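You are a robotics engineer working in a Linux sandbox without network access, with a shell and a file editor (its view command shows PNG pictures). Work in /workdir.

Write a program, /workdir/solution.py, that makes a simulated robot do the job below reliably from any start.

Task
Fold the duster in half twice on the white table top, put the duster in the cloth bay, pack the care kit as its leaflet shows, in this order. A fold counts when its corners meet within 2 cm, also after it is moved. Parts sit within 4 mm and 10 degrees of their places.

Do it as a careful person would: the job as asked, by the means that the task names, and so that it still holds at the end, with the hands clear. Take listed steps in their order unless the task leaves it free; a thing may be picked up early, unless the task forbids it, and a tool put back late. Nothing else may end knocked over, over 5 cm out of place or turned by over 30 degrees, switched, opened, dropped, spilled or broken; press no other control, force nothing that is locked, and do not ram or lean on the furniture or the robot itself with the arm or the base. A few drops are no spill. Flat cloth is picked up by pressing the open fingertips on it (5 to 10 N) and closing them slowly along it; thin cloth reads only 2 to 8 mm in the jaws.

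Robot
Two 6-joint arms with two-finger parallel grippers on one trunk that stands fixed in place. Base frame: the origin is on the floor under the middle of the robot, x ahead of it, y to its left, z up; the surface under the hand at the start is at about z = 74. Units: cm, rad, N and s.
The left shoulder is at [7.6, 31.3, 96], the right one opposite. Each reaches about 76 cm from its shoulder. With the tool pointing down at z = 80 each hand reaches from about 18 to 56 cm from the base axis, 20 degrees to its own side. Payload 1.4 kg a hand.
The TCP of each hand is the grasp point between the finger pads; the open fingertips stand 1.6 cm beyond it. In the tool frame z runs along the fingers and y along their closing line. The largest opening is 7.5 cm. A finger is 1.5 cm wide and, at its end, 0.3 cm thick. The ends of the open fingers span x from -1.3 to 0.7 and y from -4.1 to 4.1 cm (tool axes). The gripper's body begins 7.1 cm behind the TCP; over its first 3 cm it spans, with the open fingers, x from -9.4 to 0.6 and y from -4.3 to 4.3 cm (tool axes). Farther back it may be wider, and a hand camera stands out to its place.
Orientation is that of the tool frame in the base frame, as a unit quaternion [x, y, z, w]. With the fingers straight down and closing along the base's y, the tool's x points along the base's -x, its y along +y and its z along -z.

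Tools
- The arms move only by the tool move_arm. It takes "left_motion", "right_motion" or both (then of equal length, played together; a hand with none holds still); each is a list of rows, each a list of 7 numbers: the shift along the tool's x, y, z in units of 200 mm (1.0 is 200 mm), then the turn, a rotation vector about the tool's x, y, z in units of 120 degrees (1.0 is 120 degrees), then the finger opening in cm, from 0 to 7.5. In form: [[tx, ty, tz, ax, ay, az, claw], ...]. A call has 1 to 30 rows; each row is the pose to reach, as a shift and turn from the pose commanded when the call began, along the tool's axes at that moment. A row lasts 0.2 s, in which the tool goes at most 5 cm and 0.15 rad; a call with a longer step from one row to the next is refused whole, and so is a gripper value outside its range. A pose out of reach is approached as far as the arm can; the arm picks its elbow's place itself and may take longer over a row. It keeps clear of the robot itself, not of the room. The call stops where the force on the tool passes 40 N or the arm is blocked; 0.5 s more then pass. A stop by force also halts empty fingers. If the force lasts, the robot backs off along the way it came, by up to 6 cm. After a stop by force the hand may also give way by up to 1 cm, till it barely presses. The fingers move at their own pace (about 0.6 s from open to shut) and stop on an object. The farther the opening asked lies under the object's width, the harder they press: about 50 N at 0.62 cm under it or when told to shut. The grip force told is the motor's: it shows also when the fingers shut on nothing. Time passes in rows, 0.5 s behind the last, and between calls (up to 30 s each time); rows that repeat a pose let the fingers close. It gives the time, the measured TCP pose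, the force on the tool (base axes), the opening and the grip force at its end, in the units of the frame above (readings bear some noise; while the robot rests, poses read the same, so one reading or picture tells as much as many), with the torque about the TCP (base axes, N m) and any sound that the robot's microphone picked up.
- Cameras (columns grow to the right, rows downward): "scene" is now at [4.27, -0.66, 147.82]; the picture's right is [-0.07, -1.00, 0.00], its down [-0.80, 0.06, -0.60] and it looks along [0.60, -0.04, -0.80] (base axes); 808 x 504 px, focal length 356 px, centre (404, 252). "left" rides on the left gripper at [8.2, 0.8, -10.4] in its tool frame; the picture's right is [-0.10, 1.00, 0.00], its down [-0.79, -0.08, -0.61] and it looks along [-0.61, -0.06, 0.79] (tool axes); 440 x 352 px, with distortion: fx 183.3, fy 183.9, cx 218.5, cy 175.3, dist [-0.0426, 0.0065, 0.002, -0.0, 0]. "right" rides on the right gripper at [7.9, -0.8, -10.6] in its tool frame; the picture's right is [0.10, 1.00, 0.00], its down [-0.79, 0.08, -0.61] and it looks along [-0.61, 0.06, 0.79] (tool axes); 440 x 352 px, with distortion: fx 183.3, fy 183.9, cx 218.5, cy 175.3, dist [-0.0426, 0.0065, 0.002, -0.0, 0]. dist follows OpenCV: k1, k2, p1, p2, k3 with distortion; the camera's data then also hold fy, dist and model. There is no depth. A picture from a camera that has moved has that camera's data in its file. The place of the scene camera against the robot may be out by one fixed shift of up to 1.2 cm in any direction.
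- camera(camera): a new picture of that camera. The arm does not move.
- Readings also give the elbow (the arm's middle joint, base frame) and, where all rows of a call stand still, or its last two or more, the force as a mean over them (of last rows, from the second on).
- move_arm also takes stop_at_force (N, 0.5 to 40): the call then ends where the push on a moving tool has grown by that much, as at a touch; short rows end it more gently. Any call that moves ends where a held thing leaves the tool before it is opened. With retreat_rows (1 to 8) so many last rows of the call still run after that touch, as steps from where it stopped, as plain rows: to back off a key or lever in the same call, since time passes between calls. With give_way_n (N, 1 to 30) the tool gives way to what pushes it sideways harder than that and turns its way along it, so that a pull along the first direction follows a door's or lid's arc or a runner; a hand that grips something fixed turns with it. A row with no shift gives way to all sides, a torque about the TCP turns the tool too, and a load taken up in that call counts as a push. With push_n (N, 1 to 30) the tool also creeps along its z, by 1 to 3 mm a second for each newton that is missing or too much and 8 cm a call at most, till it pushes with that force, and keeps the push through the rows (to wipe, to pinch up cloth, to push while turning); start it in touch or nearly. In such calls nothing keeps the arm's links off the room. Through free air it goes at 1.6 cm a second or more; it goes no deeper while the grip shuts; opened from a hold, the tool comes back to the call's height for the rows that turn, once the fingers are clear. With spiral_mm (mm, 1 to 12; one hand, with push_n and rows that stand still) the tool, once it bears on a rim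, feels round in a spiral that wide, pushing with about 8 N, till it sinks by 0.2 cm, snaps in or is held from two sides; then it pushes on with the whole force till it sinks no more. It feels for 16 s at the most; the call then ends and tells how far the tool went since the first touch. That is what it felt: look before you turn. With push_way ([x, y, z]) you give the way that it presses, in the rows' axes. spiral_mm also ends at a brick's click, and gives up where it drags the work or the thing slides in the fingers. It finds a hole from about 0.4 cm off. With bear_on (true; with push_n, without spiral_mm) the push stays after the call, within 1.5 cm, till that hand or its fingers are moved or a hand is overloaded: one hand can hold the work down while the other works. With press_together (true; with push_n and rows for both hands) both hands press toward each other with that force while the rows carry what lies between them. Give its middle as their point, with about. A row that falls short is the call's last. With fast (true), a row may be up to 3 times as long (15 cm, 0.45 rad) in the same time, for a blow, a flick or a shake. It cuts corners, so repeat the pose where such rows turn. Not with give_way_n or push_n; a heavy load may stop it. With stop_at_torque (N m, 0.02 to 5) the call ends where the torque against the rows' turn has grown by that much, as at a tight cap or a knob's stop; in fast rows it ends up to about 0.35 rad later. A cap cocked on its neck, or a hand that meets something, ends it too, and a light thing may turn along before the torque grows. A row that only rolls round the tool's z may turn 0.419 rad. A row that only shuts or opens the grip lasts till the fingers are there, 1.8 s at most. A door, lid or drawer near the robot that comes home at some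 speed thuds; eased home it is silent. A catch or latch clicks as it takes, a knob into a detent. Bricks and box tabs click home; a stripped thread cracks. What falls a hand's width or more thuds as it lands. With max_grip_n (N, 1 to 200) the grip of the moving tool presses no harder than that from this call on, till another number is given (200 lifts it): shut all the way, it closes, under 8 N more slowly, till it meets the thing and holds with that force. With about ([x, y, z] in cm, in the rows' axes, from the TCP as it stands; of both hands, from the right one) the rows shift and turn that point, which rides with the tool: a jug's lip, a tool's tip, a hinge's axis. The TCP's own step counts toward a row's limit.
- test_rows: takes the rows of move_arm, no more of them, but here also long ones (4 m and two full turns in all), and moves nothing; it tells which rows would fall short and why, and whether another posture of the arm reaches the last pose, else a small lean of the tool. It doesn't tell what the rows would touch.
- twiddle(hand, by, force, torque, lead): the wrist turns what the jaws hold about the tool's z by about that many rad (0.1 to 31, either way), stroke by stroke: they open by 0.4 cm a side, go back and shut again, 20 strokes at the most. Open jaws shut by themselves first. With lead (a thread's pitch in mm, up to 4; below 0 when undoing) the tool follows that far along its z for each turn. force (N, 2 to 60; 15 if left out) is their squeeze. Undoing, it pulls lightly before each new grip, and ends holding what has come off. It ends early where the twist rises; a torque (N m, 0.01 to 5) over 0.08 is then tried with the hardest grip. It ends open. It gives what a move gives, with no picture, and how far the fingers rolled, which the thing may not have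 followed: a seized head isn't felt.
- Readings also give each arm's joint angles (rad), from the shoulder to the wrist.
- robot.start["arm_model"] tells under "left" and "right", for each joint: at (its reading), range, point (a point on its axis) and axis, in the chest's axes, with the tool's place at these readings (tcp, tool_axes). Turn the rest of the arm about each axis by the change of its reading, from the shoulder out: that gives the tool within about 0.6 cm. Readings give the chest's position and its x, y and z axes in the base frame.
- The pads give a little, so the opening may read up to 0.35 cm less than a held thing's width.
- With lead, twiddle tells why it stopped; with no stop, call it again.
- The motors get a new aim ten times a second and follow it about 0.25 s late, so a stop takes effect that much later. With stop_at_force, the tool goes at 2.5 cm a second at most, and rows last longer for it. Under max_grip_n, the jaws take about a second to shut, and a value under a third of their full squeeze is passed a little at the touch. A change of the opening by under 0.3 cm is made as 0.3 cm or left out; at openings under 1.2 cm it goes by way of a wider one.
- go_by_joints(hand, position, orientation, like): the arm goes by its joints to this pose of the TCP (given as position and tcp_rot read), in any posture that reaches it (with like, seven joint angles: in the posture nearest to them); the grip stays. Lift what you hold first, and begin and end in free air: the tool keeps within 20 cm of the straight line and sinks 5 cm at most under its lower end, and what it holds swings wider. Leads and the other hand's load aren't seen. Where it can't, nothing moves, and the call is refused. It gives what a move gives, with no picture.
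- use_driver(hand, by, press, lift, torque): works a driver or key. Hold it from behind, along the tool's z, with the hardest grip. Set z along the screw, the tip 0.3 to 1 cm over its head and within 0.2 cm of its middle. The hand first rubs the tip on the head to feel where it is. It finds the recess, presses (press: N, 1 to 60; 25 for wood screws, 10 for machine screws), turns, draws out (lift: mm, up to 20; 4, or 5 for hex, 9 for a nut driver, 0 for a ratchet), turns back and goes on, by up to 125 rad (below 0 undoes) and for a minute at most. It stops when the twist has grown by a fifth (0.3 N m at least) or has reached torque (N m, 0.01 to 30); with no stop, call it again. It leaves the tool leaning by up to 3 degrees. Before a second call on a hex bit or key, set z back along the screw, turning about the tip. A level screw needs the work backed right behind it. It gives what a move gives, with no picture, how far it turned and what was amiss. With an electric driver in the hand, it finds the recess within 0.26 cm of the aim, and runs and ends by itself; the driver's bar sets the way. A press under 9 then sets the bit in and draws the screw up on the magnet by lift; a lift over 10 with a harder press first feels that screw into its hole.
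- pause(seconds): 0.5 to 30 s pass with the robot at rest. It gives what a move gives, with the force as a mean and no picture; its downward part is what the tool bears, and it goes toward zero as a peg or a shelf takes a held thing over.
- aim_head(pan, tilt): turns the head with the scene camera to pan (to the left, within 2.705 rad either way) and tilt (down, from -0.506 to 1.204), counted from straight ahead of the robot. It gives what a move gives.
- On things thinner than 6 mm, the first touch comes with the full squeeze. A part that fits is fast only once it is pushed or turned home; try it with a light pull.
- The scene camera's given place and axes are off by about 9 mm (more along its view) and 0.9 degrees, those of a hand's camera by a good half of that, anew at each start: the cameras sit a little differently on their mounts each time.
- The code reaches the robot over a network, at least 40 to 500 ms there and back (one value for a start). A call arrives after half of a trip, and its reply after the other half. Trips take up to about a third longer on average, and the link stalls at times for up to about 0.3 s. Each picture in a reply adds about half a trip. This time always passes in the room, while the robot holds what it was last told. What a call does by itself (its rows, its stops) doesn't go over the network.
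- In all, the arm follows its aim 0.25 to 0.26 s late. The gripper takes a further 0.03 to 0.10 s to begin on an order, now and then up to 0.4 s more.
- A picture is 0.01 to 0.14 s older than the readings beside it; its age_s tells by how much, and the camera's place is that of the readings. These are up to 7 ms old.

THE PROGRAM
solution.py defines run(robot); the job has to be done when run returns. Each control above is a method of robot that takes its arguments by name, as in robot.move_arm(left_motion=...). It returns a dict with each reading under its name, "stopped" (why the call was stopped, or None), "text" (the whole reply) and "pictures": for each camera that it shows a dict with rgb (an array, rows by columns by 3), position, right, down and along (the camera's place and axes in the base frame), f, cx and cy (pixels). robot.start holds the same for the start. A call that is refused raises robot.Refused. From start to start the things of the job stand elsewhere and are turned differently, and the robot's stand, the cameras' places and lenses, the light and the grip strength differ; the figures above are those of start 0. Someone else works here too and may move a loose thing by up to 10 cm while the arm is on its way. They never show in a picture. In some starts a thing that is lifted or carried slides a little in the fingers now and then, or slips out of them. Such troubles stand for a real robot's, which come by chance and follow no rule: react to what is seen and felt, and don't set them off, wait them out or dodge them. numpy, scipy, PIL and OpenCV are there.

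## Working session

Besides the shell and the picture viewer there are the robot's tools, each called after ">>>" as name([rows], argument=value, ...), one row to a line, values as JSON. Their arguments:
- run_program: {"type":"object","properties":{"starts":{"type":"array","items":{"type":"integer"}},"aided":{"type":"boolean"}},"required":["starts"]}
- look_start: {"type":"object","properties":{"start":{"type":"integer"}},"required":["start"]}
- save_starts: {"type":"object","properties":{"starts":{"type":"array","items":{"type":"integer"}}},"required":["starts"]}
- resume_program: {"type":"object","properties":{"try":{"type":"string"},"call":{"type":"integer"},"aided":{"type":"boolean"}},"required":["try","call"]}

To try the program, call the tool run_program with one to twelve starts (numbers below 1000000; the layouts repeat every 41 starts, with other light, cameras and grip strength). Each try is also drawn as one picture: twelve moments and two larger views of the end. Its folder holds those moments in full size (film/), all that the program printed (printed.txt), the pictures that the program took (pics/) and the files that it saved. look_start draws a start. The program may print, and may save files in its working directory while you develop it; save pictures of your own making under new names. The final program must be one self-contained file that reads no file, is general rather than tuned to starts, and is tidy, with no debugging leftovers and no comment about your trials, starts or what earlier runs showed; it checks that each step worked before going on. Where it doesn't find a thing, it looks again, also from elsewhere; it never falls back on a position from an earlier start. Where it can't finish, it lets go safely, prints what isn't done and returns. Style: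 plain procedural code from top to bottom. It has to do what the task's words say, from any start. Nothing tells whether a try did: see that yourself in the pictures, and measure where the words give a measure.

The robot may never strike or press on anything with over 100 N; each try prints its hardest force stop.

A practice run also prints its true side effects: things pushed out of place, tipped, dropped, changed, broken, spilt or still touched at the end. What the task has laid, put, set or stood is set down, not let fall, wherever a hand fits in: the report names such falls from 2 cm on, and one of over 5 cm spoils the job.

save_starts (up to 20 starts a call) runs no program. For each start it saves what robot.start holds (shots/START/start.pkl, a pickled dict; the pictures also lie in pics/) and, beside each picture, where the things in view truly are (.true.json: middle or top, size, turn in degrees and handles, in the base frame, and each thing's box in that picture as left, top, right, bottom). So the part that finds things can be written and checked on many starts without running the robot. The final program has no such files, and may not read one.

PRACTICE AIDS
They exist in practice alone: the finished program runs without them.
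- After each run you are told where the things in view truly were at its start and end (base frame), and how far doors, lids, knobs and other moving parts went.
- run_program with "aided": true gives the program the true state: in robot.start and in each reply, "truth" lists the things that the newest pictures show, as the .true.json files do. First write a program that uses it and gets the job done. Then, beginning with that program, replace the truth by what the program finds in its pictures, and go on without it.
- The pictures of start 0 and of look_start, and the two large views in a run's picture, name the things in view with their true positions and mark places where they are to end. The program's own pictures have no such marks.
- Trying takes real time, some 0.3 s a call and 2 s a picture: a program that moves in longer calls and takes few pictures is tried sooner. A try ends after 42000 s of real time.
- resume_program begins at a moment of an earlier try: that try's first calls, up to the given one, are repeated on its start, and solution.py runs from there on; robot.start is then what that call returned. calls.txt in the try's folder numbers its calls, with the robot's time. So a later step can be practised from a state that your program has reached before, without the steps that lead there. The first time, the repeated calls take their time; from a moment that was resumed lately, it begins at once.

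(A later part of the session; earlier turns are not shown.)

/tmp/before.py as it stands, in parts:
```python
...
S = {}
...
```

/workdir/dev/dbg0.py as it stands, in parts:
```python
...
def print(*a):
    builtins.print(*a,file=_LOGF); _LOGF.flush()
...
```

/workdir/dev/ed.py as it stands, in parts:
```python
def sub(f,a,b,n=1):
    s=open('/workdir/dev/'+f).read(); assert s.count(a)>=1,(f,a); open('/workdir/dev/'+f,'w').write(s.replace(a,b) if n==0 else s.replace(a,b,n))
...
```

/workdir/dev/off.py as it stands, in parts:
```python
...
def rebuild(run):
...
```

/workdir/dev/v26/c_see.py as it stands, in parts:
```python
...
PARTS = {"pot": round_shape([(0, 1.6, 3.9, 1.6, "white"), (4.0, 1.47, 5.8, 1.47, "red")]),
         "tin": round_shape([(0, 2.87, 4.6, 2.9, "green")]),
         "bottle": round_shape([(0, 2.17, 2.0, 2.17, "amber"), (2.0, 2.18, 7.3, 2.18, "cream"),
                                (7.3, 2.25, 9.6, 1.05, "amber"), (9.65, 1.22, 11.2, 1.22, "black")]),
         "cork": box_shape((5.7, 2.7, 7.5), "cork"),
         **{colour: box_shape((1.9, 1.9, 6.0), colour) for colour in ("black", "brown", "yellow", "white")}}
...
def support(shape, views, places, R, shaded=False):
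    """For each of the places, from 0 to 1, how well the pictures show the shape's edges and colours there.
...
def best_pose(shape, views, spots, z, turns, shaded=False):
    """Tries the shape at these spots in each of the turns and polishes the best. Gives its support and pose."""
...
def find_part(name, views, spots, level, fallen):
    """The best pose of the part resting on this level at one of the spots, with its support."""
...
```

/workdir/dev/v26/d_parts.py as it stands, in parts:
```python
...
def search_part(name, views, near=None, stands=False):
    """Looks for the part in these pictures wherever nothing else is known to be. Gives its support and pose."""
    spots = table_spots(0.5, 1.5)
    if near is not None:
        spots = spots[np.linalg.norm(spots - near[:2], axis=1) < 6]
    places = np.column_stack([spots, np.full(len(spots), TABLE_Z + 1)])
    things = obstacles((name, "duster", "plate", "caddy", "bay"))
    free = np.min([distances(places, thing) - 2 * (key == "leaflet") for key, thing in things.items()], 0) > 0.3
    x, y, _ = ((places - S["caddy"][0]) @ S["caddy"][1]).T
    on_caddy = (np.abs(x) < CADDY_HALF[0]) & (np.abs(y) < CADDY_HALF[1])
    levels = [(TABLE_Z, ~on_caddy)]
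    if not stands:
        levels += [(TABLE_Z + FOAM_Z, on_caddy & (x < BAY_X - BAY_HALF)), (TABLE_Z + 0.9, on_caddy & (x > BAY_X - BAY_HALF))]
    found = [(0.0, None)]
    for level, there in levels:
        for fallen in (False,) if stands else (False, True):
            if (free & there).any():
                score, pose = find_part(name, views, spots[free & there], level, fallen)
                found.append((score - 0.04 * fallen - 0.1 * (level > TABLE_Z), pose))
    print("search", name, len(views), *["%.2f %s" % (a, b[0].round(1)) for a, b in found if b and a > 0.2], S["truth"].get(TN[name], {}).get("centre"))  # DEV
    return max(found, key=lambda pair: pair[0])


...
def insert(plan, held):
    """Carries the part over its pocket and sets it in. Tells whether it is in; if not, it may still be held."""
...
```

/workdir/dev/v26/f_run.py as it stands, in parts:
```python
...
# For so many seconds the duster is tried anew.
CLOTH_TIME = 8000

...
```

```bash
cd /workdir/dev; sed -n 771,1127p e_cloth.py | grep -v '# DEV'
```

```text
        return False
    far = lay_on(far, span)
    S["folds"] = 1
    brush(far, 6.0)
    S["askew"] = not layers_meet(far, 2.3)
    return True


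def unfold(outline):
    """Takes the top layer of a first fold that has gone wrong and lays the duster out again."""
    middle, angle, length, width = rectangle_of(outline)
    ahead = heading(angle + math.pi / 2)
    holds = {hand: corner_hold(hand, corner, -SIDE[hand], pitch_for(length - 5), 2.5, 6.6, -2.0)
             for hand, corner in end_corners(middle + ahead * width / 2, ahead, length).items()}
    if fit_together(holds):
        take_up(holds)
        lay_out(norm(between_hands()), HANGS - 2.2)
        let_hem_go()


def turn_strip(outline, goal, last, skew=0.0):
    """Presses both hands on the duster that is folded once and slides it to goal, turning it to this heading.
    Set askew on it, the hands leave each other's arms more room."""
    (middle, first, _, _), frames = rectangle_of(outline), []
    for share in [0] * 5 + list(np.linspace(0, 1, 20)) + [1] * 2:
        angle, centre = first + share * (last - first + 0.08 * np.sign(last - first)), middle + share * (goal - middle)
        frames.append({hand: holding(hand, centre - side * 9 * heading(angle - skew), 0.5,
                                     rot([-0.3 * side * math.cos(angle), 0, 0]) @ tool(angle + 0.455 - 0.925 * side))
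                       for hand, side in SIDE.items()})
    S["grip"].update({hand: 0.0 for hand in SIDE})
    approach({hand: raised(pose, 4.0) for hand, pose in frames[0].items()})
    if play(rows_through([{hand: (*raised(pose, up), 0.0) for hand, pose in frames[0].items()}
                          for up in (1.5, 0.3, 0.3)], 2.0)):
        press([{hand: (p - at(give_of(hand, (p, R)), 0) * min(k / 4, 1), R, 0.0) for hand, (p, R) in frame.items()}
               for k, frame in enumerate(frames)], 4)
    travel({hand: [(S["aim"][hand][0] + [0, side, 3.0], S["aim"][hand][1])] for hand, side in SIDE.items()}, 2.0)


def at_hem(ahead, trail, pitch):
    return rot(at(left_of(ahead) * trail, 0)) @ tool(angle_of(ahead) - math.pi / 2, pitch)


def at_crease(ahead, trail, yaw):
    return rot(at(left_of(ahead) * trail, 0)) @ rot(at(0.45 * ahead, 0)) @ tool(angle_of(ahead) + yaw)


def take_both_layers(corners, ahead):
    """Takes the near end of the strip. A scoop would leave the lower of the two loose corners lying. So the right hand
    lifts the crease, and the left one slides a finger under both hems beside the corners that still lie."""
    def crease_up(share):
        spot = crease + share ** 2 * (3.0 * ahead + 3.0 * along)
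        return holding("right", spot, 8.4 * share, at_crease(ahead, 0.4 * share ** 2, 0.0), ahead)

    def under_hem(depth, height, opening=6.0):
        R = at_hem(ahead, -0.6, 0.6)
        lower_tip = at(corner + depth * ahead - 3.7 * along, TABLE_Z + height) + behind
        return lower_tip + R[:, 1] * np.sign(R[:2, 1] @ ahead) * opening / 2 - R @ TIP, R, float(opening)

    along, corner, behind = left_of(ahead), corners["left"]["tip"], np.zeros(3)
    hold = corner_hold("right", corners["right"], 1, 0.12, 2.7, 2.6)
    if hold is None:
        raise LostHold
    corner = corner + take_up({"right": hold}, layers=2)["right"]["corner"]["tip"] - corners["right"]["tip"]
    crease, S["grip"]["left"] = tip_of("right")[:2], 6.0
    carry_cloth({"right": [crease_up(share) for share in (0.35, 0.6, 0.8, 1, 1)]}, 1.0)
    outline = see_cloth("tent")
    moved = max(outline[np.linalg.norm(outline - corner, axis=1) < 5], default=corner,
                key=lambda point: point @ (0.38 * along - 0.92 * ahead)) - corner
    corner = corner + along * (moved @ along) + ahead * np.clip(moved @ ahead - 0.55, -2.0, 0.6)
    p, R, _ = under_hem(-1.5, 4.0)
    approach({"left": (p + at(5 * along, 0), R)})
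    play(rows_through([{"left": under_hem(-1.5, height)} for height in (3.5, 2.0, 2.0, 2.0)], 1.0))
    behind = lag_of("left", 1.5)
    play(rows_through([{"left": under_hem(depth, 1.1)} for depth in (-0.7, 1.6, 1.6)], 0.8))
    for height in (1.1, 1.6):
        if play([{"left": under_hem(1.6, height, opening)} for opening in (*np.arange(gap("left"), 0.6, -0.4), 0, 0, 0)]):
            break
    if not all(map(has_cloth, SIDE)) or not 0.185 < gap("left") < 0.3:
        play(rows_through([{"left": under_hem(-3, 4.0, 3.0)}], 0.5))
        travel({"right": [crease_up(share) for share in (0.8, 0.6, 0.4, 0.15)]}, 1.0)
        raise LostHold


def with_strip(corner, span, stations):
    """The ways of the hands that hold the strip's end, through stations: how far short of this far left corner, how
    high, and how much the fingers trail. The twist of the crease in the right hand takes up some cloth."""
    ahead = heading(angle_of(corner["inward"]) + 0.75 * math.pi)
    twist = max(-1.1, -1.2 - angle_of(ahead))
    left = corner["tip"] - 4.2 * left_of(ahead)
    right = left - span * left_of(ahead)
    return {"left": [holding("left", left - short * ahead, height, at_hem(ahead, trail, 0.3), ahead)
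                     for short, height, trail in stations],
            "right": [holding("right", right - short * ahead, 0.85 * height, at_crease(ahead, max(trail, 0.4), twist), ahead)
                      for short, height, trail in stations]}


def second_fold(outline):
    """Folds the strip into a square: takes its near end, draws the strip into reach, and lays that end on the far one."""
    middle, angle, length, width = rectangle_of(outline)
    ahead = heading(angle)
    corners = end_corners(middle - ahead * length / 2, -ahead, width)
    S["askew"] = True
    take_both_layers(corners, ahead)
    span = norm(tip_of("left") - tip_of("right")) + TAUT
    drawn = max(42.0, S["zone"][0] + 14) - corners["left"]["tip"][0]
    far = {"tip": corners["left"]["tip"] + drawn * ahead, "inward": heading(angle - 0.75 * math.pi), "legs": 4.75}
    carry_cloth(with_strip(far, span, [(drawn - 4, 6.5, -0.2), (13, 12.5, 0), (18.5, 15.8, 0)]), 1.5)
    for reach, stations in ((7.0, [(16, 11.8, 0), (12, 10.2, 0.1), (8.5, 7.6, 0.35)]), (2.5, [(4.7, 4.2, TRAIL)] * 2),
                            (1.5, [(2.4, 2.4, TRAIL)] + [(2.2, 1.4, TRAIL)] * 2)):
        far["tip"] = (corner_in(look("left"), far, reach, CLOTH_Z + 0.3) or far)["tip"]
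        behind = lag_of("left", 3.0)[:2] * [0, 1]
        carry_cloth(with_strip(dict(far, tip=far["tip"] + behind), span, stations), 1.3)
    open_along(ahead, [(0.8, 0.4, 0), (1.6, 1, 0), (2.4, 1.6, 0), (3.2, 2.2, 0.2), (4, 3, 0.6), (4, 3.5, 1.6),
                       (4, 3.8, 3), (4, 3.8, 4)])
    S.update({"folds": 2, "open corner": angle_of(-far["inward"])})
    withdraw(["right"])
    S["askew"] = not layers_meet({"left": far}, 2.05)


# ---------------------------------------------------------------- putting the duster in the bay

# The way of the fingers that tow the duster over the rim: x and y from the middle of the bay, and the height.
TOWING = [(-9.2, 14.5, 6), (-7.6, 10.7, 7), (-5.6, 6.9, 6.5), (-1.8, 1.1, 5.2), (1.2, -2.2, 3.4), (5.5, -5.9, 1.6)]


def diagonal_of(outline):
    """The middle of the folded duster, and the way from there to its open corner."""
    middle, angle, length, width = rectangle_of(outline)
    S["open corner"] += wrap(angle + math.pi / 4 - S["open corner"], math.pi / 2)
    out = heading(S["open corner"])
    return middle, out * (width + length) / math.sqrt(8)


def from_bay(x, y):
    return placed(np.array([BAY_X + x, y, 0]), S["caddy"])[:2]


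def beside_bay():
    """Where the middle of the folded duster lies before it is towed into the bay."""
    return np.maximum(from_bay(-14, 24.5), [27.0, -math.inf])


def turn_to_bay():
    """How far the folded duster has to turn for the corner where its creases meet to point at the bay."""
    return wrap(angle_of(S["caddy"][1][:, 0]) + 2.21 - S["open corner"])


def is_beside_bay(outline):
    middle, _ = diagonal_of(outline)
    return norm(middle - beside_bay()) < 4.5 and abs(turn_to_bay()) < 0.4


def slide_to_bay(outline):
    """Presses the open fingertips on the folded duster and slides it beside the bay."""
    middle, _ = diagonal_of(outline)
    turn = turn_to_bay()
    poses = [holding("right", middle + share * (beside_bay() - middle), 0.7,
                     tool(bearing("right", (middle + beside_bay()) / 2) + turn * (share - 0.5)))
             for share in list(np.linspace(0, 1, 27)) + [1] * 3]
    S["grip"]["right"] = 7.0
    approach({"right": raised(poses[0], 4.0)})
    if play(rows_through([{"right": (*raised(poses[0], up), 7.0)} for up in (1.5, 0.5, 0.5)], 2.0)):
        bear_evenly({"right": poses[0]}, 4)
        p0, R0 = S["aim"]["right"]
        press([{"right": (p + p0 - poses[0][0], R0 @ poses[0][1].T @ R, 7.0)} for p, R in poses], 4)
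        S["open corner"] += turn
    straight("right", *raised(S["aim"]["right"], 5.0), step=1.5)


def stow(outline):
    """Scoops up the corner where both creases meet, which holds all layers alike, and tows the duster into the bay."""
    middle, diagonal = diagonal_of(outline)
    inward, depth = unit(diagonal), 5.0
    hold = hold_at("right", middle - diagonal + inward * (depth - OUTSIDE) / 2,
                   angle_of(inward) - math.pi / 2 + np.array([0, 0.2, -0.2, -0.4]), 0.1, depth + OUTSIDE,
                   {"tip": middle - diagonal, "inward": inward}, inward)
    if hold is None:
        raise LostHold
    R, turn = take_up({"right": hold}, 8, 4)["right"]["pose"][1], turn_to_bay() + 0.1
    way = [holding("right", tip_of("right")[:2] - 2 * inward, 3.0, R)]
    way += [holding("right", from_bay(x, y), height, rot([0, 0, turn]) @ R) for x, y, height in TOWING]
    carry_cloth({"right": way}, 1.3)
    S.update({"folds": 3, "open corner": S["open corner"] + turn})
    steps = [(opening, 0.8 * opening, 0) for opening in (0.6, 1.2, 1.8, 2.4, 3, 3)] + [(3, 2.4, up) for up in (1.5, 3, 5, 7)]
    open_along(-heading(S["open corner"]), steps, ["right"])


def corner_views(corners):
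    """Close pictures of these corners, from outside and from so low down that the edges of the layers show."""
    poses = {}
    for hand, corner in corners.items():
        spot = corner["tip"] + 6.5 * corner["inward"]
        yaw = bearing(hand, spot) + np.clip(wrap(angle_of(corner["inward"]) - bearing(hand, spot)), -1.7, 1.7)
        poses[hand] = holding(hand, spot, 2.4 + 8 * level_at(spot), tool(yaw, 0.62 - 0.5 * level_at(spot)))
        S["grip"][hand] = OPEN
    approach(poses)
    return {hand: look(hand) for hand in corners}


def edge_marks(light):
    """Where this even picture of a corner shows sharp lines; those along its rows or columns may be faint."""
    detail, marks = cv2.GaussianBlur(light, (0, 0), 1.5) - cv2.GaussianBlur(light, (0, 0), 3.2), 0
    for across, down, least in ((0.1, 0.1, 0.014), (12, 0.1, 0.011), (0.1, 12, 0.011)):
        drawn_out = cv2.GaussianBlur(detail, (0, 0), sigmaX=across, sigmaY=down)
        contrast = cv2.GaussianBlur(np.hypot(drawn_out, 3 * np.hypot(*np.gradient(drawn_out))), (0, 0), 1.5)
        crest = contrast > 0.7 * cv2.dilate(contrast, np.ones((15, 15))) * (across != down)
        marks |= np.uint8(crest & (contrast > max(least, 2.6 * np.median(contrast[100:, 100:]))))
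    _, labels, sizes, _ = cv2.connectedComponentsWithStats(marks)
    return marks * (sizes[:, 2:4].max(1) > 24)[labels]


def corner_patch(view, image, corner, z):
    """An even grid round a corner, with its rows and columns along the legs, and what the image shows there."""
    legs = np.array([heading(angle_of(corner["inward"]) + side * math.pi / 4) for side in (1, -1)])
    spots = corner["tip"] + np.dstack(np.meshgrid(*[np.arange(-2, 8, 0.05)] * 2)) @ legs
    return spots, sample(image, project(view, np.dstack([spots, np.full(spots.shape[:2], z)])))


def top_corner(view, corner, z):
    """The corner of the top layer: the nearest point to the outline's corner that can be reached from well inside
    without crossing an edge."""
    spots, light = corner_patch(view, np.log(np.float32(view["rgb"]) + 10) @ np.float32([0.4, 0.4, 0.2]), corner, z)
    smooth = cv2.erode(1 - edge_marks(light), np.ones((31, 31)), borderValue=0)
    smooth[:45] = smooth[:, :45] = 0
    labels = cv2.connectedComponents(smooth)[1]
    inner = labels[140:, 140:]
    if not inner.any():
        return spots[-1, -1]
    top = cv2.dilate(np.uint8(labels == np.bincount(inner[inner > 0]).argmax()), np.ones((43, 43)))
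    return spots[top > 0][np.linalg.norm(spots[top > 0] - corner["tip"], axis=1).argmin()]


def outer_tips(view, corner, z):
    """The tips of the layers that stick out at this corner, but not where the bay's rim cuts the outline."""
    spots, strength = corner_patch(view, cv2.GaussianBlur(view["tones"][..., :2].sum(2), (0, 0), 0.7), corner, z)
    cloth = np.uint8(strength >= 0.6 * np.median(strength[50:140, 50:140]) + 0.4 * np.median(strength[:25]))
    labels = cv2.connectedComponents(cv2.morphologyEx(cloth, cv2.MORPH_OPEN, np.ones((11, 11))))[1]
    cloth = np.uint8(labels == np.bincount(labels[50:140, 50:140].ravel()).argmax())
    outline = outline_along(max(cv2.findContours(cloth, cv2.RETR_EXTERNAL, cv2.CHAIN_APPROX_NONE)[0], key=len), spots)
    tips, inward = [], angle_of(corner["inward"])
    for side in (1, -1):
        on_leg = outline[(outline - corner["tip"]) @ heading(inward + side * math.pi / 4) < 0.45]
        tips.append(outline[(outline @ heading(inward + side * 0.44)).argmin()])
        tips.append(min(on_leg, key=lambda point: norm(point - corner["tip"]), default=corner["tip"]))
    eye = view["pose"][0]
    return [tip for tip in tips if level_at(tip + (eye[:2] - tip) * RIM_Z / (eye[2] - z)) < FOAM_Z]


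def layers_apart(corners):
    """How far apart the tips of the layers lie at these corners, and the corners as seen. The top layer may overhang
    and hide the others. On the table it was just laid on the given corners, which tells by how much. In the bay the
    given corner encloses all layers, and more than one tip has to show."""
    views, apart, seen = corner_views(corners), [], {}
    for hand, corner in corners.items():
        level = level_at(corner["tip"] + 5 * corner["inward"])
        view, z = views[hand], CLOTH_Z + 0.2 + level
        seen[hand] = corner_in(view, dict(corner, legs=6.0), 3.0, z)
        if seen[hand] is None:
            return math.inf, None
        tips = [top_corner(view, seen[hand], z), seen[hand]["tip"], *outer_tips(view, seen[hand], z)]
        apart += [norm(a - b) for a in tips for b in tips]
        if level == 0:
            apart.append(norm(tips[0] - corner["tip"]) - norm(tips[0] - tips[1]) + 0.7)
        else:
            apart.append(1.15 * norm(tips[0] - corner["tip"]))
            apart.append(math.inf if max(apart) < 0.5 else 0.0)
    return max(apart), seen


def layers_meet(corners, limit):
    """Whether the layers lie less than limit apart at these corners; if it is close, after brushing them."""
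    apart, seen = layers_apart(corners)
    if limit - 0.5 < apart < limit + 2:
        brush(seen, 6.0)
        apart, _ = layers_apart(corners)
    return apart < limit


def open_corner(outline):
    middle, diagonal = diagonal_of(outline)
    return {"tip": middle + diagonal, "inward": -unit(diagonal)}


def is_strip(outline):
    _, _, length, width = rectangle_of(outline)
    return 13.9 < width < 15.7 and 28 < length < 31.5 and area_of(outline) > 0.9 * width * length


def is_square(outline):
    _, _, length, width = rectangle_of(outline)
    return 13.2 < width and length < 17 and area_of(outline) > 0.77 * width * length


def is_in_bay(outline):
    """Whether the head sees all of the duster within the bay's rim."""
    at_rim = outline + (HEAD[:2] - outline) * RIM_Z / (HEAD[2] - TABLE_Z)
    return np.abs(in_caddy_frame(at_rim) - [BAY_X, 0]).max() < BAY_HALF + 1.0


# ---------------------------------------------------------------- the cloth's place

def choose_zone():
    """The middle of the near end of the patch of table on which the duster is spread, and the places of the folds,
    clear of the leaflet."""
    x, y = S["table"]
    S["zone"] = np.array([max(25.0, x - 33), max(y + 1.5, -1.5)])
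    S["first fold's end"] = np.maximum(S["zone"] + [14.5, 0], [43.0, 0.5])
    S["strip's place"] = np.array([max(49.0, S["zone"][0] + 17), np.clip(y + 56 - x, -1.5, 8.0) if x < 54 else -1.5])
    S["felt table"] = {hand: TABLE_Z for hand in SIDE}


def leaflet_x():
    """How far ahead the right hand may go on the table before it meets the leaflet's stand."""
    return S["table"][0] + 9


def in_zone(spots, extra=0.0):
    x, y = (spots - S["zone"]).T
    return (x < 40 + extra) & (y < 26 + extra)


def note_duster(outline):
    (x, y), sizes, angle = cv2.minAreaRect(np.float32(outline))
    S["duster"] = ((np.array([x, y, TABLE_Z]), rot([0, 0, math.radians(angle)])), np.append(sizes, 4.4) / 2, False)


def clear_zone():
    """Stands the parts that are in the duster's way farther to the left."""
    for _ in range(16):
        check_parts()
        extra = {name: 5.0 if name == "bottle" else PARTS[name]["size"][0] / 2 - 1 for name in S["parts"]}
        names = [name for name, pose in S["parts"].items() if in_zone(pose[0][:2], extra[name])]
        names.sort(key=lambda name: (name != "bottle", name in STICKS, norm(S["parts"][name][0][:2] - BASE["left"][:2])))
        if not any(shift_part("left", name, S["zone"] + [8, 40], lambda spots: ~in_zone(spots, extra[name] + 1.5))
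                   for name in names):
            break
        park("left")
```

```bash
cd /workdir/dev; grep -v '# DEV' c_see.py | sed -n 1,304p
```

```text
# ---------------------------------------------------------------- shapes

# Colours against the table's white: log red/green, log green/blue and log brightness, then their tolerances.
COLOURS = {"red": (0.95, 0.05, -0.9, 0.25, 0.12, 0.6), "green": (-0.52, 0.45, -0.9, 0.2, 0.18, 0.6),
           "amber": (0.46, 0.58, -1.0, 0.11, 0.23, 0.5), "cork": (0.245, 0.375, -0.45, 0.06, 0.08, 0.5),
           "brown": (0.29, 0.19, -1.15, 0.09, 0.08, 0.4), "black": (0.0, -0.03, -1.35, 0.07, 0.08, 0.35),
           "yellow": (0.19, 0.87, -0.5, 0.08, 0.2, 0.6), "cream": (0.055, 0.13, -0.35, 0.07, 0.09, 0.6),
           "white": (0.0, 0.025, -0.15, 0.06, 0.06, 0.55), "foam": (-0.15, 0.08, -1.2, 0.1, 0.1, 0.45),
           "card": (0.3, 0.35, -0.6, 0.1, 0.12, 0.6)}

# Along a finger: z, the x of its back and its thickness, in tool axes.
FINGER = [(1.6, -0.9, 0.25), (0.0, -2.0, 0.45), (-1.0, -2.6, 0.65), (-2.0, -3.3, 1.1), (-3.0, -4.0, 1.55),
          (-4.0, -4.7, 1.95), (-5.0, -5.5, 2.3), (-6.0, -6.3, 2.7), (-7.0, -7.0, 3.0)]


def shape_of(size, is_round, edges, skin):
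    """edges: (point, direction, normal, other normal, is a crease); skin: (point, normal, colour)."""
    return {"size": np.array(size), "round": is_round, "edges": [np.array(column) for column in zip(*edges)],
            "skin": [np.array(column) for column in zip(*skin)]}


def box_shape(size, colour):
    half, axes, edges, skin = np.array(size) / 2, np.eye(3), [], []
    for i, j, k in ((0, 1, 2), (1, 2, 0), (2, 0, 1)):
        count = max(3, round(size[i] * 1.2))
        for a in (1, -1):
            for b in (1, -1):
                edges += [(half * (a * axes[j] + b * axes[k] + t * axes[i]), axes[i], a * axes[j], b * axes[k], True)
                          for t in np.linspace(-1, 1, 2 * count + 1)[1::2] * 0.9]
                skin += [(half * (a * axes[i] + 0.45 * b * axes[j] + t * axes[k]), a * axes[i], colour)
                         for t in (-0.5, 0.5)]
    return shape_of(size, False, edges, skin)


def round_shape(sections):
    """A body of revolution from (lower z, its radius, upper z, its radius, colour), bottom first."""
    height, width, edges, skin = sections[-1][2], 2 * max(section[1] for section in sections), [], []
    for n in range(24):
        out, before, after = (at(heading((n + d) * math.pi / 12), 0) for d in (0, -0.5, 0.5))
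        for k, (z0, r0, z1, r1, colour) in enumerate(sections):
            low, high = out * r0 + UP * (z0 - height / 2), out * r1 + UP * (z1 - height / 2)
            slope = UP * (r0 - r1) / (z1 - z0)
            count = max(2, round((z1 - z0) * 1.2))
            edges += [(low + (high - low) * t, unit(high - low), before + slope, after + slope, False)
                      for t in np.linspace(0, 1, 2 * count + 1)[1::2]]
            if k == 0 or colour != sections[k - 1][4]:
                edges.append((low, np.cross(UP, out), out, -UP if k == 0 else out, True))
            if n % 3 == 0:
                skin.append(((low + high) / 2, unit(out + slope), colour))
        edges.append((high, np.cross(UP, out), out, UP, True))
        if n % 4 == 0:
            skin.append((high - out * r1 / 2, UP, colour))
    return shape_of((width, width, height), True, edges, skin)


# The kit's parts in the leaflet's order, with the frame at their middle and z along their upright axis.
PARTS = {"pot": round_shape([(0, 1.6, 3.9, 1.6, "white"), (4.0, 1.47, 5.8, 1.47, "red")]),
         "tin": round_shape([(0, 2.87, 4.6, 2.9, "green")]),
         "bottle": round_shape([(0, 2.17, 2.0, 2.17, "amber"), (2.0, 2.18, 7.3, 2.18, "cream"),
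                                (7.3, 2.25, 9.6, 1.05, "amber"), (9.65, 1.22, 11.2, 1.22, "black")]),
         "cork": box_shape((5.7, 2.7, 7.5), "cork"),
         **{colour: box_shape((1.9, 1.9, 6.0), colour) for colour in ("black", "brown", "yellow", "white")}}
STICKS = ("black", "brown", "yellow", "white")

# The caddy, with its frame on the table under its middle and x towards the cloth bay.
FOAM_Z, RIM_Z, FLOOR_Z = 3.05, 3.4, 0.4
CADDY_HALF, BAY_X, BAY_HALF = np.array([17.35, 11.0]), 6.35, 10.6
ROUND_POCKETS = {"bottle": (-8.7, 6.8, 2.3), "tin": (-8.7, 0.0, 3.0), "pot": (-8.7, -6.8, 1.7)}
FRONT_ROW_X, STICK_POCKETS_Y, LABEL_X = -14.93, (-9.15, -5.45, 5.45, 9.15), -16.69


def level_edges(x, y, half_x, half_y, z, spacing, sides=(0, 1, 2, 3)):
    """Edge points round a level rectangle; its sides are counted from the far one to the left."""
    edges = []
    for side in sides:
        out = at(heading(side * math.pi / 2), 0)
        along = np.cross(UP, out)
        count = max(2, round(2 * (half_x if side % 2 else half_y) / spacing))
        edges += [([x, y, z] + (out + t * along) * [half_x, half_y, 0], along, UP, UP, True)
                  for t in np.linspace(-1, 1, 2 * count + 1)[1::2] * 0.92]
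    return edges


def caddy_shape():
    edges, skin = level_edges(FRONT_ROW_X, 0, 1.41, 2.96, FOAM_Z, 0.7), []
    for x, y, radius in ROUND_POCKETS.values():
        for out in (at(heading(n * math.pi / 12), 0) for n in range(24)):
            edges.append(([x, y, FOAM_Z] + out * radius, np.cross(UP, out), UP, UP, True))
    for y in STICK_POCKETS_Y:
        edges += level_edges(FRONT_ROW_X, y, 1.01, 1.01, FOAM_Z, 0.65)
        edges += level_edges(LABEL_X, y, 0.55, 1.33, FOAM_Z, 0.65, (0, 1, 3))
    edges += level_edges(BAY_X, 0, 11.0, 11.0, RIM_Z, 1.3, (0, 1, 3))
    edges += level_edges(BAY_X, 0, BAY_HALF, BAY_HALF, RIM_Z, 1.3)
    edges += level_edges(-11.0, 0, 6.35, 11.0, FOAM_Z, 1.1, (1, 2, 3))
    for y in np.linspace(-10, 10, 7):
        skin += [([x, y, FOAM_Z], UP, "foam") for x in (-5.2, -12.3, -13.2)]
        skin += [([x, y, RIM_Z], UP, "card") for x in (-3.5, 6.0, 16.0)]
    return shape_of((34.7, 22.0, RIM_Z), False, edges, skin)


CADDY = caddy_shape()
TABLE_HALF = np.array([35.0, 60.2])
TABLE = shape_of((*2 * TABLE_HALF, 0), False, level_edges(0, 0, *TABLE_HALF, 0, 2.0, (0, 1, 3)),
                 [([x, y, 0], UP, "white") for x in (-15, 10, 31) for y in (-56, 25, 56)])


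def finger_points(opening, side):
    return np.array([[x, side * (opening / 2 + y), z] for z, back, thick in FINGER
                     for x in np.linspace(0.7, back, 4) for y in (0, thick)])


# ---------------------------------------------------------------- seeing things

def studied(cam):
    """Adds to a picture what the searches need: what the robot itself hides, its colours and its edges."""
    rgb = cam["rgb"]
    pixels = np.dstack(np.meshgrid(np.arange(1.5, rgb.shape[1], 4), np.arange(1.5, rgb.shape[0], 4)))
    on_plate = np.zeros(pixels.shape[:2], bool)
    for level in PLATE[2] + np.array([0.2, -4.0, -8.0]):
        x, y, _ = np.moveaxis(on_plane(cam, pixels, level), -1, 0)
        on_plate |= (x < PLATE[0] + 1.2) & (np.abs(y) < PLATE[1]) & (cam["pose"][0][2] > level)
    hidden = cv2.resize(np.uint8(on_plate), rgb.shape[1::-1])
    if cam["name"] in SIDE:
        mounted = dict(cam, pose=S["fix"][cam["name"]]["mount"])
        below = int(project(mounted, [0.7, 0, -5.5])[1])
        hidden[below:] |= S["own gripper"][cam["name"]][below:]
        for side in (1, -1):
            cv2.fillPoly(hidden, [cv2.convexHull(np.int32(project(mounted, finger_points(cam["gap"], side)) + 0.5))], 1)
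        hidden = cv2.dilate(hidden, np.ones((7, 7), np.uint8))
    table = np.stack(np.meshgrid(np.arange(20.0, 75, 1.5), np.arange(-65.0, 45, 1.5), TABLE_Z), -1).reshape(-1, 3)
    seen = sample(rgb * (1 - hidden[..., None]), project(cam, table), 0).astype(float)
    seen = seen[(seen.min(1) > 0.68 * seen.max(1)) & (seen.min(1) > 0.6 * np.percentile(seen.min(1), 99))]
    logs = np.log((rgb + 6.0) / ((np.median(seen, 0) if len(seen) > 8 else np.full(3, 165.0)) + 6)).astype(np.float32)
    root = np.sqrt(rgb.astype(np.float32) + 4)
    soft = cv2.GaussianBlur(root, (0, 0), 0.9)
    across, down = cv2.Sobel(soft, -1, 1, 0, scale=1 / 8), cv2.Sobel(soft, -1, 0, 1, scale=1 / 8)
    return dict(cam, free=1 - hidden, root=root, likeness={},
                tones=np.dstack([logs[..., 0] - logs[..., 1], logs[..., 1] - logs[..., 2], logs.mean(2)]),
                slopes=np.dstack([(across ** 2).sum(2), (across * down).sum(2), (down ** 2).sum(2)]))


def look(name):
    return studied(picture(name))


def likeness(view, colour):
    """For each pixel, from 0 to 1, how well it has this colour."""
    if colour not in view["likeness"]:
        centre, tolerance = np.float32(COLOURS[colour]).reshape(2, 3)
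        view["likeness"][colour] = np.exp(-0.5 * (((view["tones"] - centre) / tolerance) ** 2).sum(2))
    return view["likeness"][colour]


def edges_seen(shape, view, places, R):
    """For the shape at each of the places: its edge points, their pixels and normals, and which of them show."""
    points, directions, normals, others, crease = shape["edges"]
    points = places[:, None] + points @ R.T
    to_camera = view["pose"][0] - points
    first, second = ((to_camera * (n @ R.T)).sum(-1) > 0 for n in (normals, others))
    pixels = project(view, points)
    along = unit(project(view, points + 0.05 * directions @ R.T) - pixels)
    shows = ((first != second) | (first & crease)) & (sample(view["free"], pixels, 0) > 0)
    return points, pixels, along[..., ::-1] * [-1, 1], shows


def support(shape, views, places, R, shaded=False):
    """For each of the places, from 0 to 1, how well the pictures show the shape's edges and colours there.
    In the shade of a hand, colours count for little."""
    sums = np.zeros((4, len(places)))
    for view in views:
        _, pixels, normals, shows = edges_seen(shape, view, places, R)
        slopes, nx, ny = sample(view["slopes"], pixels), normals[..., 0], normals[..., 1]
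        square = slopes[..., 0] * nx * nx + 2 * slopes[..., 1] * nx * ny + slopes[..., 2] * ny * ny
        total = slopes[..., 0] + slopes[..., 2]
        sums[:2] += [(shows * (square / (total + 0.015)) ** 3).sum(1), shows.sum(1)]
        points, normals, colours = shape["skin"]
        points = places[:, None] + points @ R.T
        pixels = project(view, points)
        shows = ((unit(view["pose"][0] - points) * (normals @ R.T)).sum(-1) > 0.2) & (sample(view["free"], pixels, 0) > 0)
        for colour in set(colours):
            some = colours == colour
            sums[2] += (sample(likeness(view, colour), pixels[:, some]) * shows[:, some]).sum(1)
        sums[3] += shows.sum(1)
    return sums[0] / (sums[1] + 5) * np.minimum(1, 0.75 * shaded + sums[2] / (sums[3] + 1) / 0.5)


def nearest_edges(view, pixels, normals, reach):
    """Looks along each normal for the picture's edge; gives its pixel and whether there is one."""
    steps = np.arange(-reach - 1, reach + 1.01, 0.5)
    lines = pixels[:, None] + steps[:, None] * normals[:, None]
    profile = sum(sample(view["root"], lines + k * normals[:, None, ::-1] * [1, -1]) for k in (-1, 0, 1)) / 3
    slope, steps = np.linalg.norm(profile[:, 2:] - profile[:, :-2], axis=2), steps[1:-1]
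    peaks = (slope[:, 1:-1] >= slope[:, 2:]) & (slope[:, 1:-1] >= slope[:, :-2])
    best = np.argmax(peaks * np.sqrt(slope[:, 1:-1]) * np.exp(-0.5 * (steps[1:-1] / reach) ** 2), 1) + 1
    before, top, after = (slope[np.arange(len(best)), best + k] for k in (-1, 0, 1))
    offset = steps[best] + 0.25 * np.clip((before - after) / np.minimum(before - 2 * top + after, -1e-6), -1, 1)
    return pixels + offset[:, None] * normals, (top > 0.15) & peaks.any(1)


def fit_pose(shape, views, pose, spread, reaches=(5, 3, 2, 1.5)):
    """Shifts and turns the pose, by about spread (x, y, z and three turns), till the shape's edges fit."""
    change = np.zeros(6)
    for reach in reaches:
        p, R = nudged(pose, change)
        targets = []
        for view in views:
            _, pixels, normals, shows = (a[0] for a in edges_seen(shape, view, p[None], R))
            if shows.sum() > 5:
                found, good = nearest_edges(view, pixels[shows], normals[shows], reach)
                targets.append((view, shape["edges"][0][shows][good], found[good], normals[shows][good]))

        def errors(x):
            place, axes = nudged(pose, x)
            return np.concatenate([((project(view, place + points @ axes.T) - found) * normals).sum(1)
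                                   for view, points, found, normals in targets])

        if targets:
            change = robust_fit(errors, change, np.maximum(spread, 1e-5), (reach / 3,))
    return nudged(pose, change)


def grid(low, high, step):
    return np.stack(np.meshgrid(*(np.arange(a, b + 1e-6, step) for a, b in zip(low, high))), -1).reshape(-1, 2)


def best_pose(shape, views, spots, z, turns, shaded=False):
    """Tries the shape at these spots in each of the turns and polishes the best. Gives its support and pose."""
    places = np.column_stack([spots, np.full(len(spots), z)])
    scores = np.array([support(shape, views, places, R, shaded) for R in turns])
    best = (0.0, None)
    for index in np.argsort(-scores, axis=None)[:4]:
        turn, place = divmod(index, len(spots))
        upright = shape["round"] and turns[turn][2, 2] > 0.5
        p, R = fit_pose(shape, views, (places[place], turns[turn]), [1, 1, 0, 0, 0, 0 if upright else 0.3], (3, 2, 1.5))
        best = max(best, (float(support(shape, views, p[None], R, shaded)[0]), (p, R)), key=lambda pair: pair[0])
    return best


def upper_part(shape, low):
    """The shape without what lies below low in its own frame."""
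    return dict(shape, **{key: [column[shape[key][0][:, 2] > low] for column in shape[key]] for key in ("edges", "skin")})


def stances(name, fallen):
    """The ways in which a part can rest on the table: the height of its middle, and its axes at all headings."""
    shape = PARTS[name]
    if not fallen:
        period = math.pi if name == "cork" else math.pi / 2
        yaws = [0.0] if shape["round"] else np.arange(0, period, math.pi / 10)
        return [(shape["size"][2] / 2, [rot([0, 0, yaw]) for yaw in yaws])]
    yaws = np.arange(0, 2 * math.pi if shape["round"] else math.pi, math.pi / 12)
    return [(shape["size"][down] / 2, [rot([0, 0, yaw]) @ rot(math.pi / 2 * np.eye(3)[1 - down]) for yaw in yaws])
            for down in ((0, 1) if name == "cork" else (0,))]


def colour_votes(colour, views, spots, heights):
    """How much the pictures show this colour, and not a wide patch of it, at these levels over each spot."""
    votes, seen = np.zeros(len(spots)), np.ones(len(spots))
    for view in views:
        like = likeness(view, colour)
        if colour == "white":
            light = view["tones"][..., 2]
            around = cv2.medianBlur(np.uint8(np.clip(128 + 100 * light, 0, 255)), 31) / np.float32(100) - 1.28
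            like = like * cv2.GaussianBlur(np.minimum(np.abs(light - around), 0.15), (0, 0), 2)
        like = like - 0.8 * cv2.blur(like, (41, 41))
        for height in heights:
            pixels = project(view, np.column_stack([spots, np.full(len(spots), height)]))
            free = sample(view["free"], pixels, 0)
            votes += free * sample(like, pixels)
            seen += free
    return votes / seen


def find_part(name, views, spots, level, fallen):
    """The best pose of the part resting on this level at one of the spots, with its support."""
    best, colour = (0.0, None), {"pot": "red", "tin": "green", "bottle": "amber"}.get(name, name)
    for half, turns in stances(name, fallen):
        heights = {"pot": [4.6, 5.6], "bottle": [6.3, 7.3]}.get(name, [0.4 * half, half, 1.9 * half])
        votes = colour_votes(colour, views, spots, level + np.array([half] if fallen else heights))
        if fallen and name in ("pot", "bottle"):
            votes = np.max([colour_votes(colour, views, spots + (2.0 if name == "pot" else 2.8) * heading(angle),
                                         [level + half]) for angle in np.arange(8) * math.pi / 4], 0)
        elif name == "bottle":
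            votes = np.minimum(votes, colour_votes("black", views, spots, [level + 10.2, level + 11.2])) + 0.1 * votes
        tried = spots[np.argsort(-votes)[:(400 if name in ("white", "bottle") else 120) * (3 if fallen else 1)]]
        best = max(best, best_pose(PARTS[name], views, tried, level + half, turns), key=lambda pair: pair[0])
    return best


def find_caddy(views):
    """The caddy's pose and its support; its dark foam and its card bay tell where to try it."""
    spots = grid((18, -75), (80, 20), 1.5)
    points, _, colours = CADDY["skin"]
    best = (-1.0, None, None)
    for yaw in np.arange(-0.6, 0.61, 0.1):
        places = np.column_stack([spots, np.full(len(spots), TABLE_Z)])[:, None] + points @ rot([0, 0, yaw]).T
        votes = sum(sample(likeness(view, colour), project(view, places[:, colours == colour]), 0).sum(1)
                    for view in views for colour in set(colours))
        best = max(best, (votes.max(), spots[votes.argmax()], yaw), key=lambda entry: entry[0])
    _, spot, yaw = best
    return best_pose(CADDY, views, grid(spot - 2.4, spot + 2.4, 0.4), TABLE_Z,
                     [rot([0, 0, yaw + turn]) for turn in np.arange(-0.12, 0.121, 0.03)])
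```

```bash
cd /workdir/dev; cat off.py; echo ------; cat t47.py; echo ------; cat t48.py; echo -----; cat t49.py; echo -----; cat t41.py; echo ----; cat mk.sh; cat l2.py; cat ed.py
```

```text
"""Rebuilds calibration and views of an unaided try from its saved pictures."""
import os,sys,glob,json,pickle,importlib.util,numpy as np,math
from PIL import Image
from scipy.spatial.transform import Rotation
np.set_printoptions(precision=2,suppress=True)
def rebuild(run):
    spec=importlib.util.spec_from_file_location('sol','/workdir/solution.py'); M=importlib.util.module_from_spec(spec); spec.loader.exec_module(M); S=M.S
    L=[l.split() for l in open(f'/workdir/runs/{run}/calls.txt')]
    fs=sorted((f for f in glob.glob(f'/workdir/runs/{run}/pics/*.png') if not os.path.basename(f).startswith('000')),key=lambda f:int(os.path.basename(f).split('_')[0]))
    M.files=[(float(l[1]),f) for l,f in zip([l for l in L if l[3]=='camera'],fs)]
    def raw(f,gap=7.5):
        return dict(M.camera_of(dict(json.load(open(f[:-3]+'json')),rgb=np.array(Image.open(f).convert('RGB')))),name=f[:-4].split('_')[-1],gap=gap)
    M.raw=raw; M.view=lambda f,gap=7.5:M.studied(M.calibrated(raw(f,gap)))
    cache=f'/tmp/{run}.pkl'
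    if os.path.exists(cache): S.update(pickle.load(open(cache,'rb'))); return M
    st=pickle.load(open(f'/workdir/shots/{run.split("start")[1]}/start.pkl','rb'))
    M.begin(type('R',(),{'start':st})); views=[raw(f) for _,f in M.files[:17]]
    for h in M.SIDE:
        told=M.chain(M.inverse(S['read'][h]),M.camera_of(st['pictures'][h])['pose']); vs=[v for v in views if v['name']==h]
        M.fit_mount(h,vs,[M.chain(v['pose'],M.inverse(told)) for v in vs])
    M.fit_calibration(views); M.attempt=lambda *a:print(a[0]); M.survey_things([M.calibrated(v) for v in views]); M.choose_zone()
    pickle.dump({k:v for k,v in S.items() if k not in('robot','last')},open(cache,'wb')); return M
------
from mock import *
import json,time
M=load('213_start86','turned182'); S=M.S; M.print=lambda *a:None
NAMES={'worktop oil bottle':'bottle','green beeswax tin':'tin','touch up pot':'pot','cork block':'cork'}; NAMES.update({c+' filler stick':c for c in M.STICKS})
import re
def layout(k):
    out={}
    for f in glob.glob(f'/workdir/shots/{k}/pics/*.true.json'):
        d=json.load(open(f)); d=d if isinstance(d,list) else d['things']
        for t in d: out[t['name']]=t
    return out
moves=[]
def take(plan): S['parts'][plan['name']]=plan['goal']; moves.append(plan['name']+'%d'%round(math.degrees(plan['pitch']))); return 1
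M.take=take; M.stand=lambda *a:True; M.check_parts=M.park=lambda *a:None
for k in map(int,sys.argv[1:]):
    L=layout(k); c=L['care kit caddy']['centre']; S['table']=np.array(c[:2])+[12.9,32.5]
    if S['table'][1]>-11: continue
    S['caddy']=(np.array([c[0],c[1],74.]),np.eye(3)); S['duster']=None; M.choose_zone()
    S['parts']={NAMES[n]:(np.array(t['centre'],float),M.rot([0,0,math.radians(t['yaw'])])) for n,t in L.items() if n in NAMES}
    moves.clear(); t=time.time(); M.clear_zone()
    print(k,S['table'].round(),len(S['parts']),moves,'LEFT',[n for n,p in S['parts'].items() if M.in_zone(p[0][:2],-0.2)],round(time.time()-t),flush=True)
------
from off import *
M=rebuild('216_start34'); S=M.S
V=[M.view(f) for t,f in M.files[:17] if 'right' not in f]
print(M.search_part('bottle',V,stands=True)[0],M.search_part('bottle',V,stands=True)[1][0])
P=np.array([23.3,24.3,79.6]); s,p=M.best_pose(M.PARTS['bottle'],V,M.grid(P[:2]-1,P[:2]+1,.25),79.6,[np.eye(3)]); print('true',s,p[0],[round(float(M.support(M.PARTS['bottle'],[v],p[0][None],p[1])[0]),2) for v in V],[round(float(M.support(M.PARTS['bottle'],[v],p[0][None],p[1],True)[0]),2) for v in V])
ims=[]
for v in V:
    px=M.project(v,p[0]); pts,nor,col=M.PARTS['bottle']['skin']; pts=pts+p[0]; sh=((M.unit(v['pose'][0]-pts)*nor).sum(1)>.2)&(M.sample(v['free'],M.project(v,pts),0)>0)
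    print({str(c):np.median(M.sample(v['tones'],M.project(v,pts[sh&(col==c)])),0) for c in sorted(set(col[sh]))})
    ims.append(np.array(Image.fromarray(v['rgb']).crop((int(px[0])-45,int(px[1])-45,int(px[0])+45,int(px[1])+45)).resize((150,150))))
Image.fromarray(np.hstack(ims)).save('/tmp/a.png')
-----
from off import *
M=rebuild('216_start34'); S=M.S; S['parts'].pop('bottle',None)
print([(round(t),f[-12:-4]) for t,f in M.files[17:44]])
V=[M.view(f) for t,f in M.files[17:28]]
s,p=M.search_part('bottle',V[:1]); print('head',s,p[0])
for k in (1,3,5,7,9):
    vs=V[:1]+V[k:k+2]; s,p=M.search_part('bottle',vs,np.array([23.6,24.5,0]))
    s2,p2=M.best_pose(M.PARTS['bottle'],vs,M.grid((22,23),(25,26),.3),79.6,[np.eye(3)],True)
    print(k,vs[1]['pose'][0],round(s,2),p[0],M.support(M.PARTS['bottle'],vs,p[0][None],p[1],True),'| shaded fit',round(s2,2),p2[0],'| all',[np.round(x if np.isscalar(x) else x[0],2) for x in M.search_part('bottle',V[:k+2])])
-----
from t34 import *
M.checked=lambda *a:None; M.oracle=lambda *a:None; R=[]
for f in sorted(glob.glob('/workdir/runs/'+sys.argv[1])):
    d=pickle.load(open(f,'rb')); S.update(d['S']); view=M.studied(d['view'])
    if not d['truth']: continue
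    M.corner_views=lambda c:{view['name']:view}; C=np.array(d['truth'][0])
    R.append('%.1f %.2f %s'%(np.linalg.norm(C[:,None]-C,axis=2).max(),M.layers_apart(d['S']['far'])[0],f[-28:-14]))
print('\n'.join(sorted(R)))
----
#!/bin/bash
cd /workdir/dev; cat a_core.py b_cal.py c_see.py d_parts.py e_cloth.py f_run.py dbg2.py dbg3.py dbg4.py "$@" > ../solution.py; python3 -m pyflakes ../solution.py 2>/dev/null | grep -v redefinition | head; python3 -c "import ast;ast.parse(open('../solution.py').read())"

def lost():
    import traceback, sys
    print('LOST', gap('left'), gap('right'), [f.name for f in traceback.extract_tb(sys.exc_info()[2])][1:])

def each_round(outline):
    pickle.dump((outline, tr(), gauge()), open('o%03d.pkl' % _N[0], 'wb'))
    _, angle, _, _ = rectangle_of(outline)
    if S['last']['time'] > S.setdefault('limit', S['last']['time'] + LIMIT) + 300 * (S['folds'] > 0 and not S['askew']): raise Failed('time')
    if S['folds'] == 1 and abs(angle) <= 0.2: print('TURNED', strip_err(heading(angle + math.pi / 2))); mark('turned%d' % _N[0])
    if S['folds'] == 2: mark('packet%d' % _N[0]); print('PACKET')
    if S['folds'] == 3: mark('bay%d' % _N[0]); q = in_caddy_frame(outline) - [BAY_X, 0]; print('INBAY', is_in_bay(outline), q.min(0), q.max(0))

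def checked(hand, view, corners, seen, tips):
    S['far'] = corners
    if S['folds'] == 1: S.pop('layers', None)
    sample_view(view, 'chk%d%s' % (S['folds'], hand), heading(S.get('open corner', 0) - math.pi / 4))
    print('MEASURE', S['folds'], hand, seen and '%.1f %.1f' % (max(norm(a - b) for a in tips for b in tips), norm(tips[0] - corners[hand]['tip'])))

def oracle(meet):
    if S['folds'] == 1: print('FOLDED', strip_err(heading(0)), meet)
    print('VERDICT', S['folds'], meet, dists())
    return meet

LIMIT = 2700
PAT_PICS = ()
def sub(f,a,b,n=1):
    s=open('/workdir/dev/'+f).read(); assert s.count(a)>=1,(f,a); open('/workdir/dev/'+f,'w').write(s.replace(a,b) if n==0 else s.replace(a,b,n))
def func(f,name,new):
    """replaces the top-level function name by new text"""
    import re
    s=open('/workdir/dev/'+f).read(); i=s.index('def '+name+'(')
    m=re.search(r'\n\n\n(?=\S)',s[i:]); j=i+m.start() if m else len(s)
    open('/workdir/dev/'+f,'w').write(s[:i]+new.strip('\n')+s[j:] if new.strip() else s[:i]+s[j+3:])
```

```bash
cd /workdir/dev; cat > /tmp/e.py <<'EOF'
import sys; sys.path.insert(0,'/workdir/dev')
from ed import *
sub('f_run.py','CLOTH_TIME = 8000','CLOTH_TIME = 17000')
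sub('c_see.py','''def find_part(name, views, spots, level, fallen):
    """The best pose of the part resting on this level at one of the spots, with its support."""
''','''def find_part(name, views, spots, level, fallen, close):
    """The best pose of the part resting on this level at one of the spots, with its support. From close by, the
    standing bottle is known by its outline, since its glass may look grey."""
''')
sub('c_see.py','''        best = max(best, best_pose(PARTS[name], views, tried, level + half, turns), key=lambda pair: pair[0])
''','''        found = best_pose(PARTS[name], views, tried, level + half, turns, close and name == "bottle" and not fallen)
        best = max(best, found, key=lambda pair: pair[0])
''')
sub('d_parts.py','find_part(name, views, spots[free & there], level, fallen)','find_part(name, views, spots[free & there], level, fallen, near is not None)')
EOF
python3 /tmp/e.py; ./mk.sh l2.py; cat t34.py | head -20; ls /workdir/runs/*/*chk3* | wc -l; ls /workdir/runs/*/*chk3* | cut -d/ -f4 | sort | uniq -c | tr '\n' ' '; ls /workdir/runs/*/*chk2* | wc -l
cat > t50.py <<'EOF'
from off import *
M=rebuild('216_start34'); S=M.S; S['parts'].pop('bottle',None); S['truth']={}; M.print=lambda *a:None
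V=[M.view(f) for t,f in M.files[17:22]]
s,p=M.search_part('bottle',V[:1]); print('head',s,p[0])
for k in (1,3):
    vs=V[:1]+V[k:k+2]
    for near in ([23.6,24.5,0],[36,24,0],[30,10,0]):
        s,p=M.search_part('bottle',vs,np.array(near)); print(k,near,round(s,2),p and p[0],flush=True)
EOF
timeout 100 python3 t50.py
```

```text
import sys,glob,pickle,cv2,math,json,re,numpy as np,importlib.util,os
os.chdir('/tmp')
spec=importlib.util.spec_from_file_location('sol2','/workdir/solution.py'); M=importlib.util.module_from_spec(spec); spec.loader.exec_module(M); S=M.S; M.print=lambda *a:None; M.keep=lambda *a,**k:None
np.set_printoptions(precision=1,suppress=True,linewidth=200)
def pic(run,t,name,g):
    L=[l.split() for l in open(run+'/calls.txt')]
    P=sorted((int(os.path.basename(f).split('_')[0]),f[:-4].split('_')[-1],f) for f in glob.glob(run+'/pics/*.png'))
    C=[float(l[1]) for l in L if l[3]=='camera']; n=min(len(C),len(P))
    f=[p[2] for p,tt in zip(P[-n:],C[-n:]) if tt<=t+0.06 and p[1]==name][-1]
    j=json.load(open(f[:-3]+'json')); j['rgb']=cv2.imread(f)[:,:,::-1].copy()
    return M.studied(M.calibrated(dict(M.camera_of(j),name=name,gap=g)))
def cases():
    for f in sorted(glob.glob('/workdir/runs/*/v*chk2left.pkl')):
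        run=os.path.dirname(f); k=sorted(glob.glob(run+'/v*chk2left.pkl')).index(f)
        L=open(run+'/log.txt').read().splitlines(); i=[i for i,l in enumerate(L) if 'CHK2LEFT' in l][k]
        td=[float(l.split()[0]) for l in L[:i] if 'SHOW down' in l]; tl=[float(l.split()[0]) for l in L[:i] if 'SHOW lay' in l]
        d=pickle.load(open(f,'rb'))
        if not td or not d['truth']: continue
        S.update(d['S']); C=np.array(d['truth'][0])[S['layers']]+M.at(d['gauge'],0); true=np.linalg.norm(C[:,None]-C,axis=2).max()
        yield dict(name=run.split('/')[-1].replace('start','')+'ab'[k%2],C=C,true=true,view=M.studied(d['view']),far=d['S']['far']['left'],down=pic(run,td[-1],'left',0.2),lay=pic(run,tl[-1],'left',0.2),txt=L[i].split('LEFT')[1])
68
      2 164_start29       2 171_start1       2 172_start1       2 173_start1       2 174_start1       2 184_start22       2 185_start5       2 199_start26       2 199_start27       2 199_start30       2 199_start49       2 199_start51       2 205_start50       2 205_start59       2 205_start60       2 205_start61       4 205_start63       2 205_start70       4 213_start101       4 213_start104       4 213_start109       4 213_start112       2 213_start91       4 213_start95       8 213_start99 180
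head 0.46445894324506193 [23.51 24.11 79.6 ]
1 [23.6, 24.5, 0] 0.51 [23.44 23.97 79.6 ]
1 [36, 24, 0] 0.15 [32.87 26.26 79.6 ]
1 [30, 10, 0] 0.16 [34.26  6.4  79.6 ]
3 [23.6, 24.5, 0] 0.52 [23.46 24.04 79.6 ]
3 [36, 24, 0] 0.14 [32.9  26.21 79.6 ]
3 [30, 10, 0] 0.15 [34.22  6.43 79.6 ]
```

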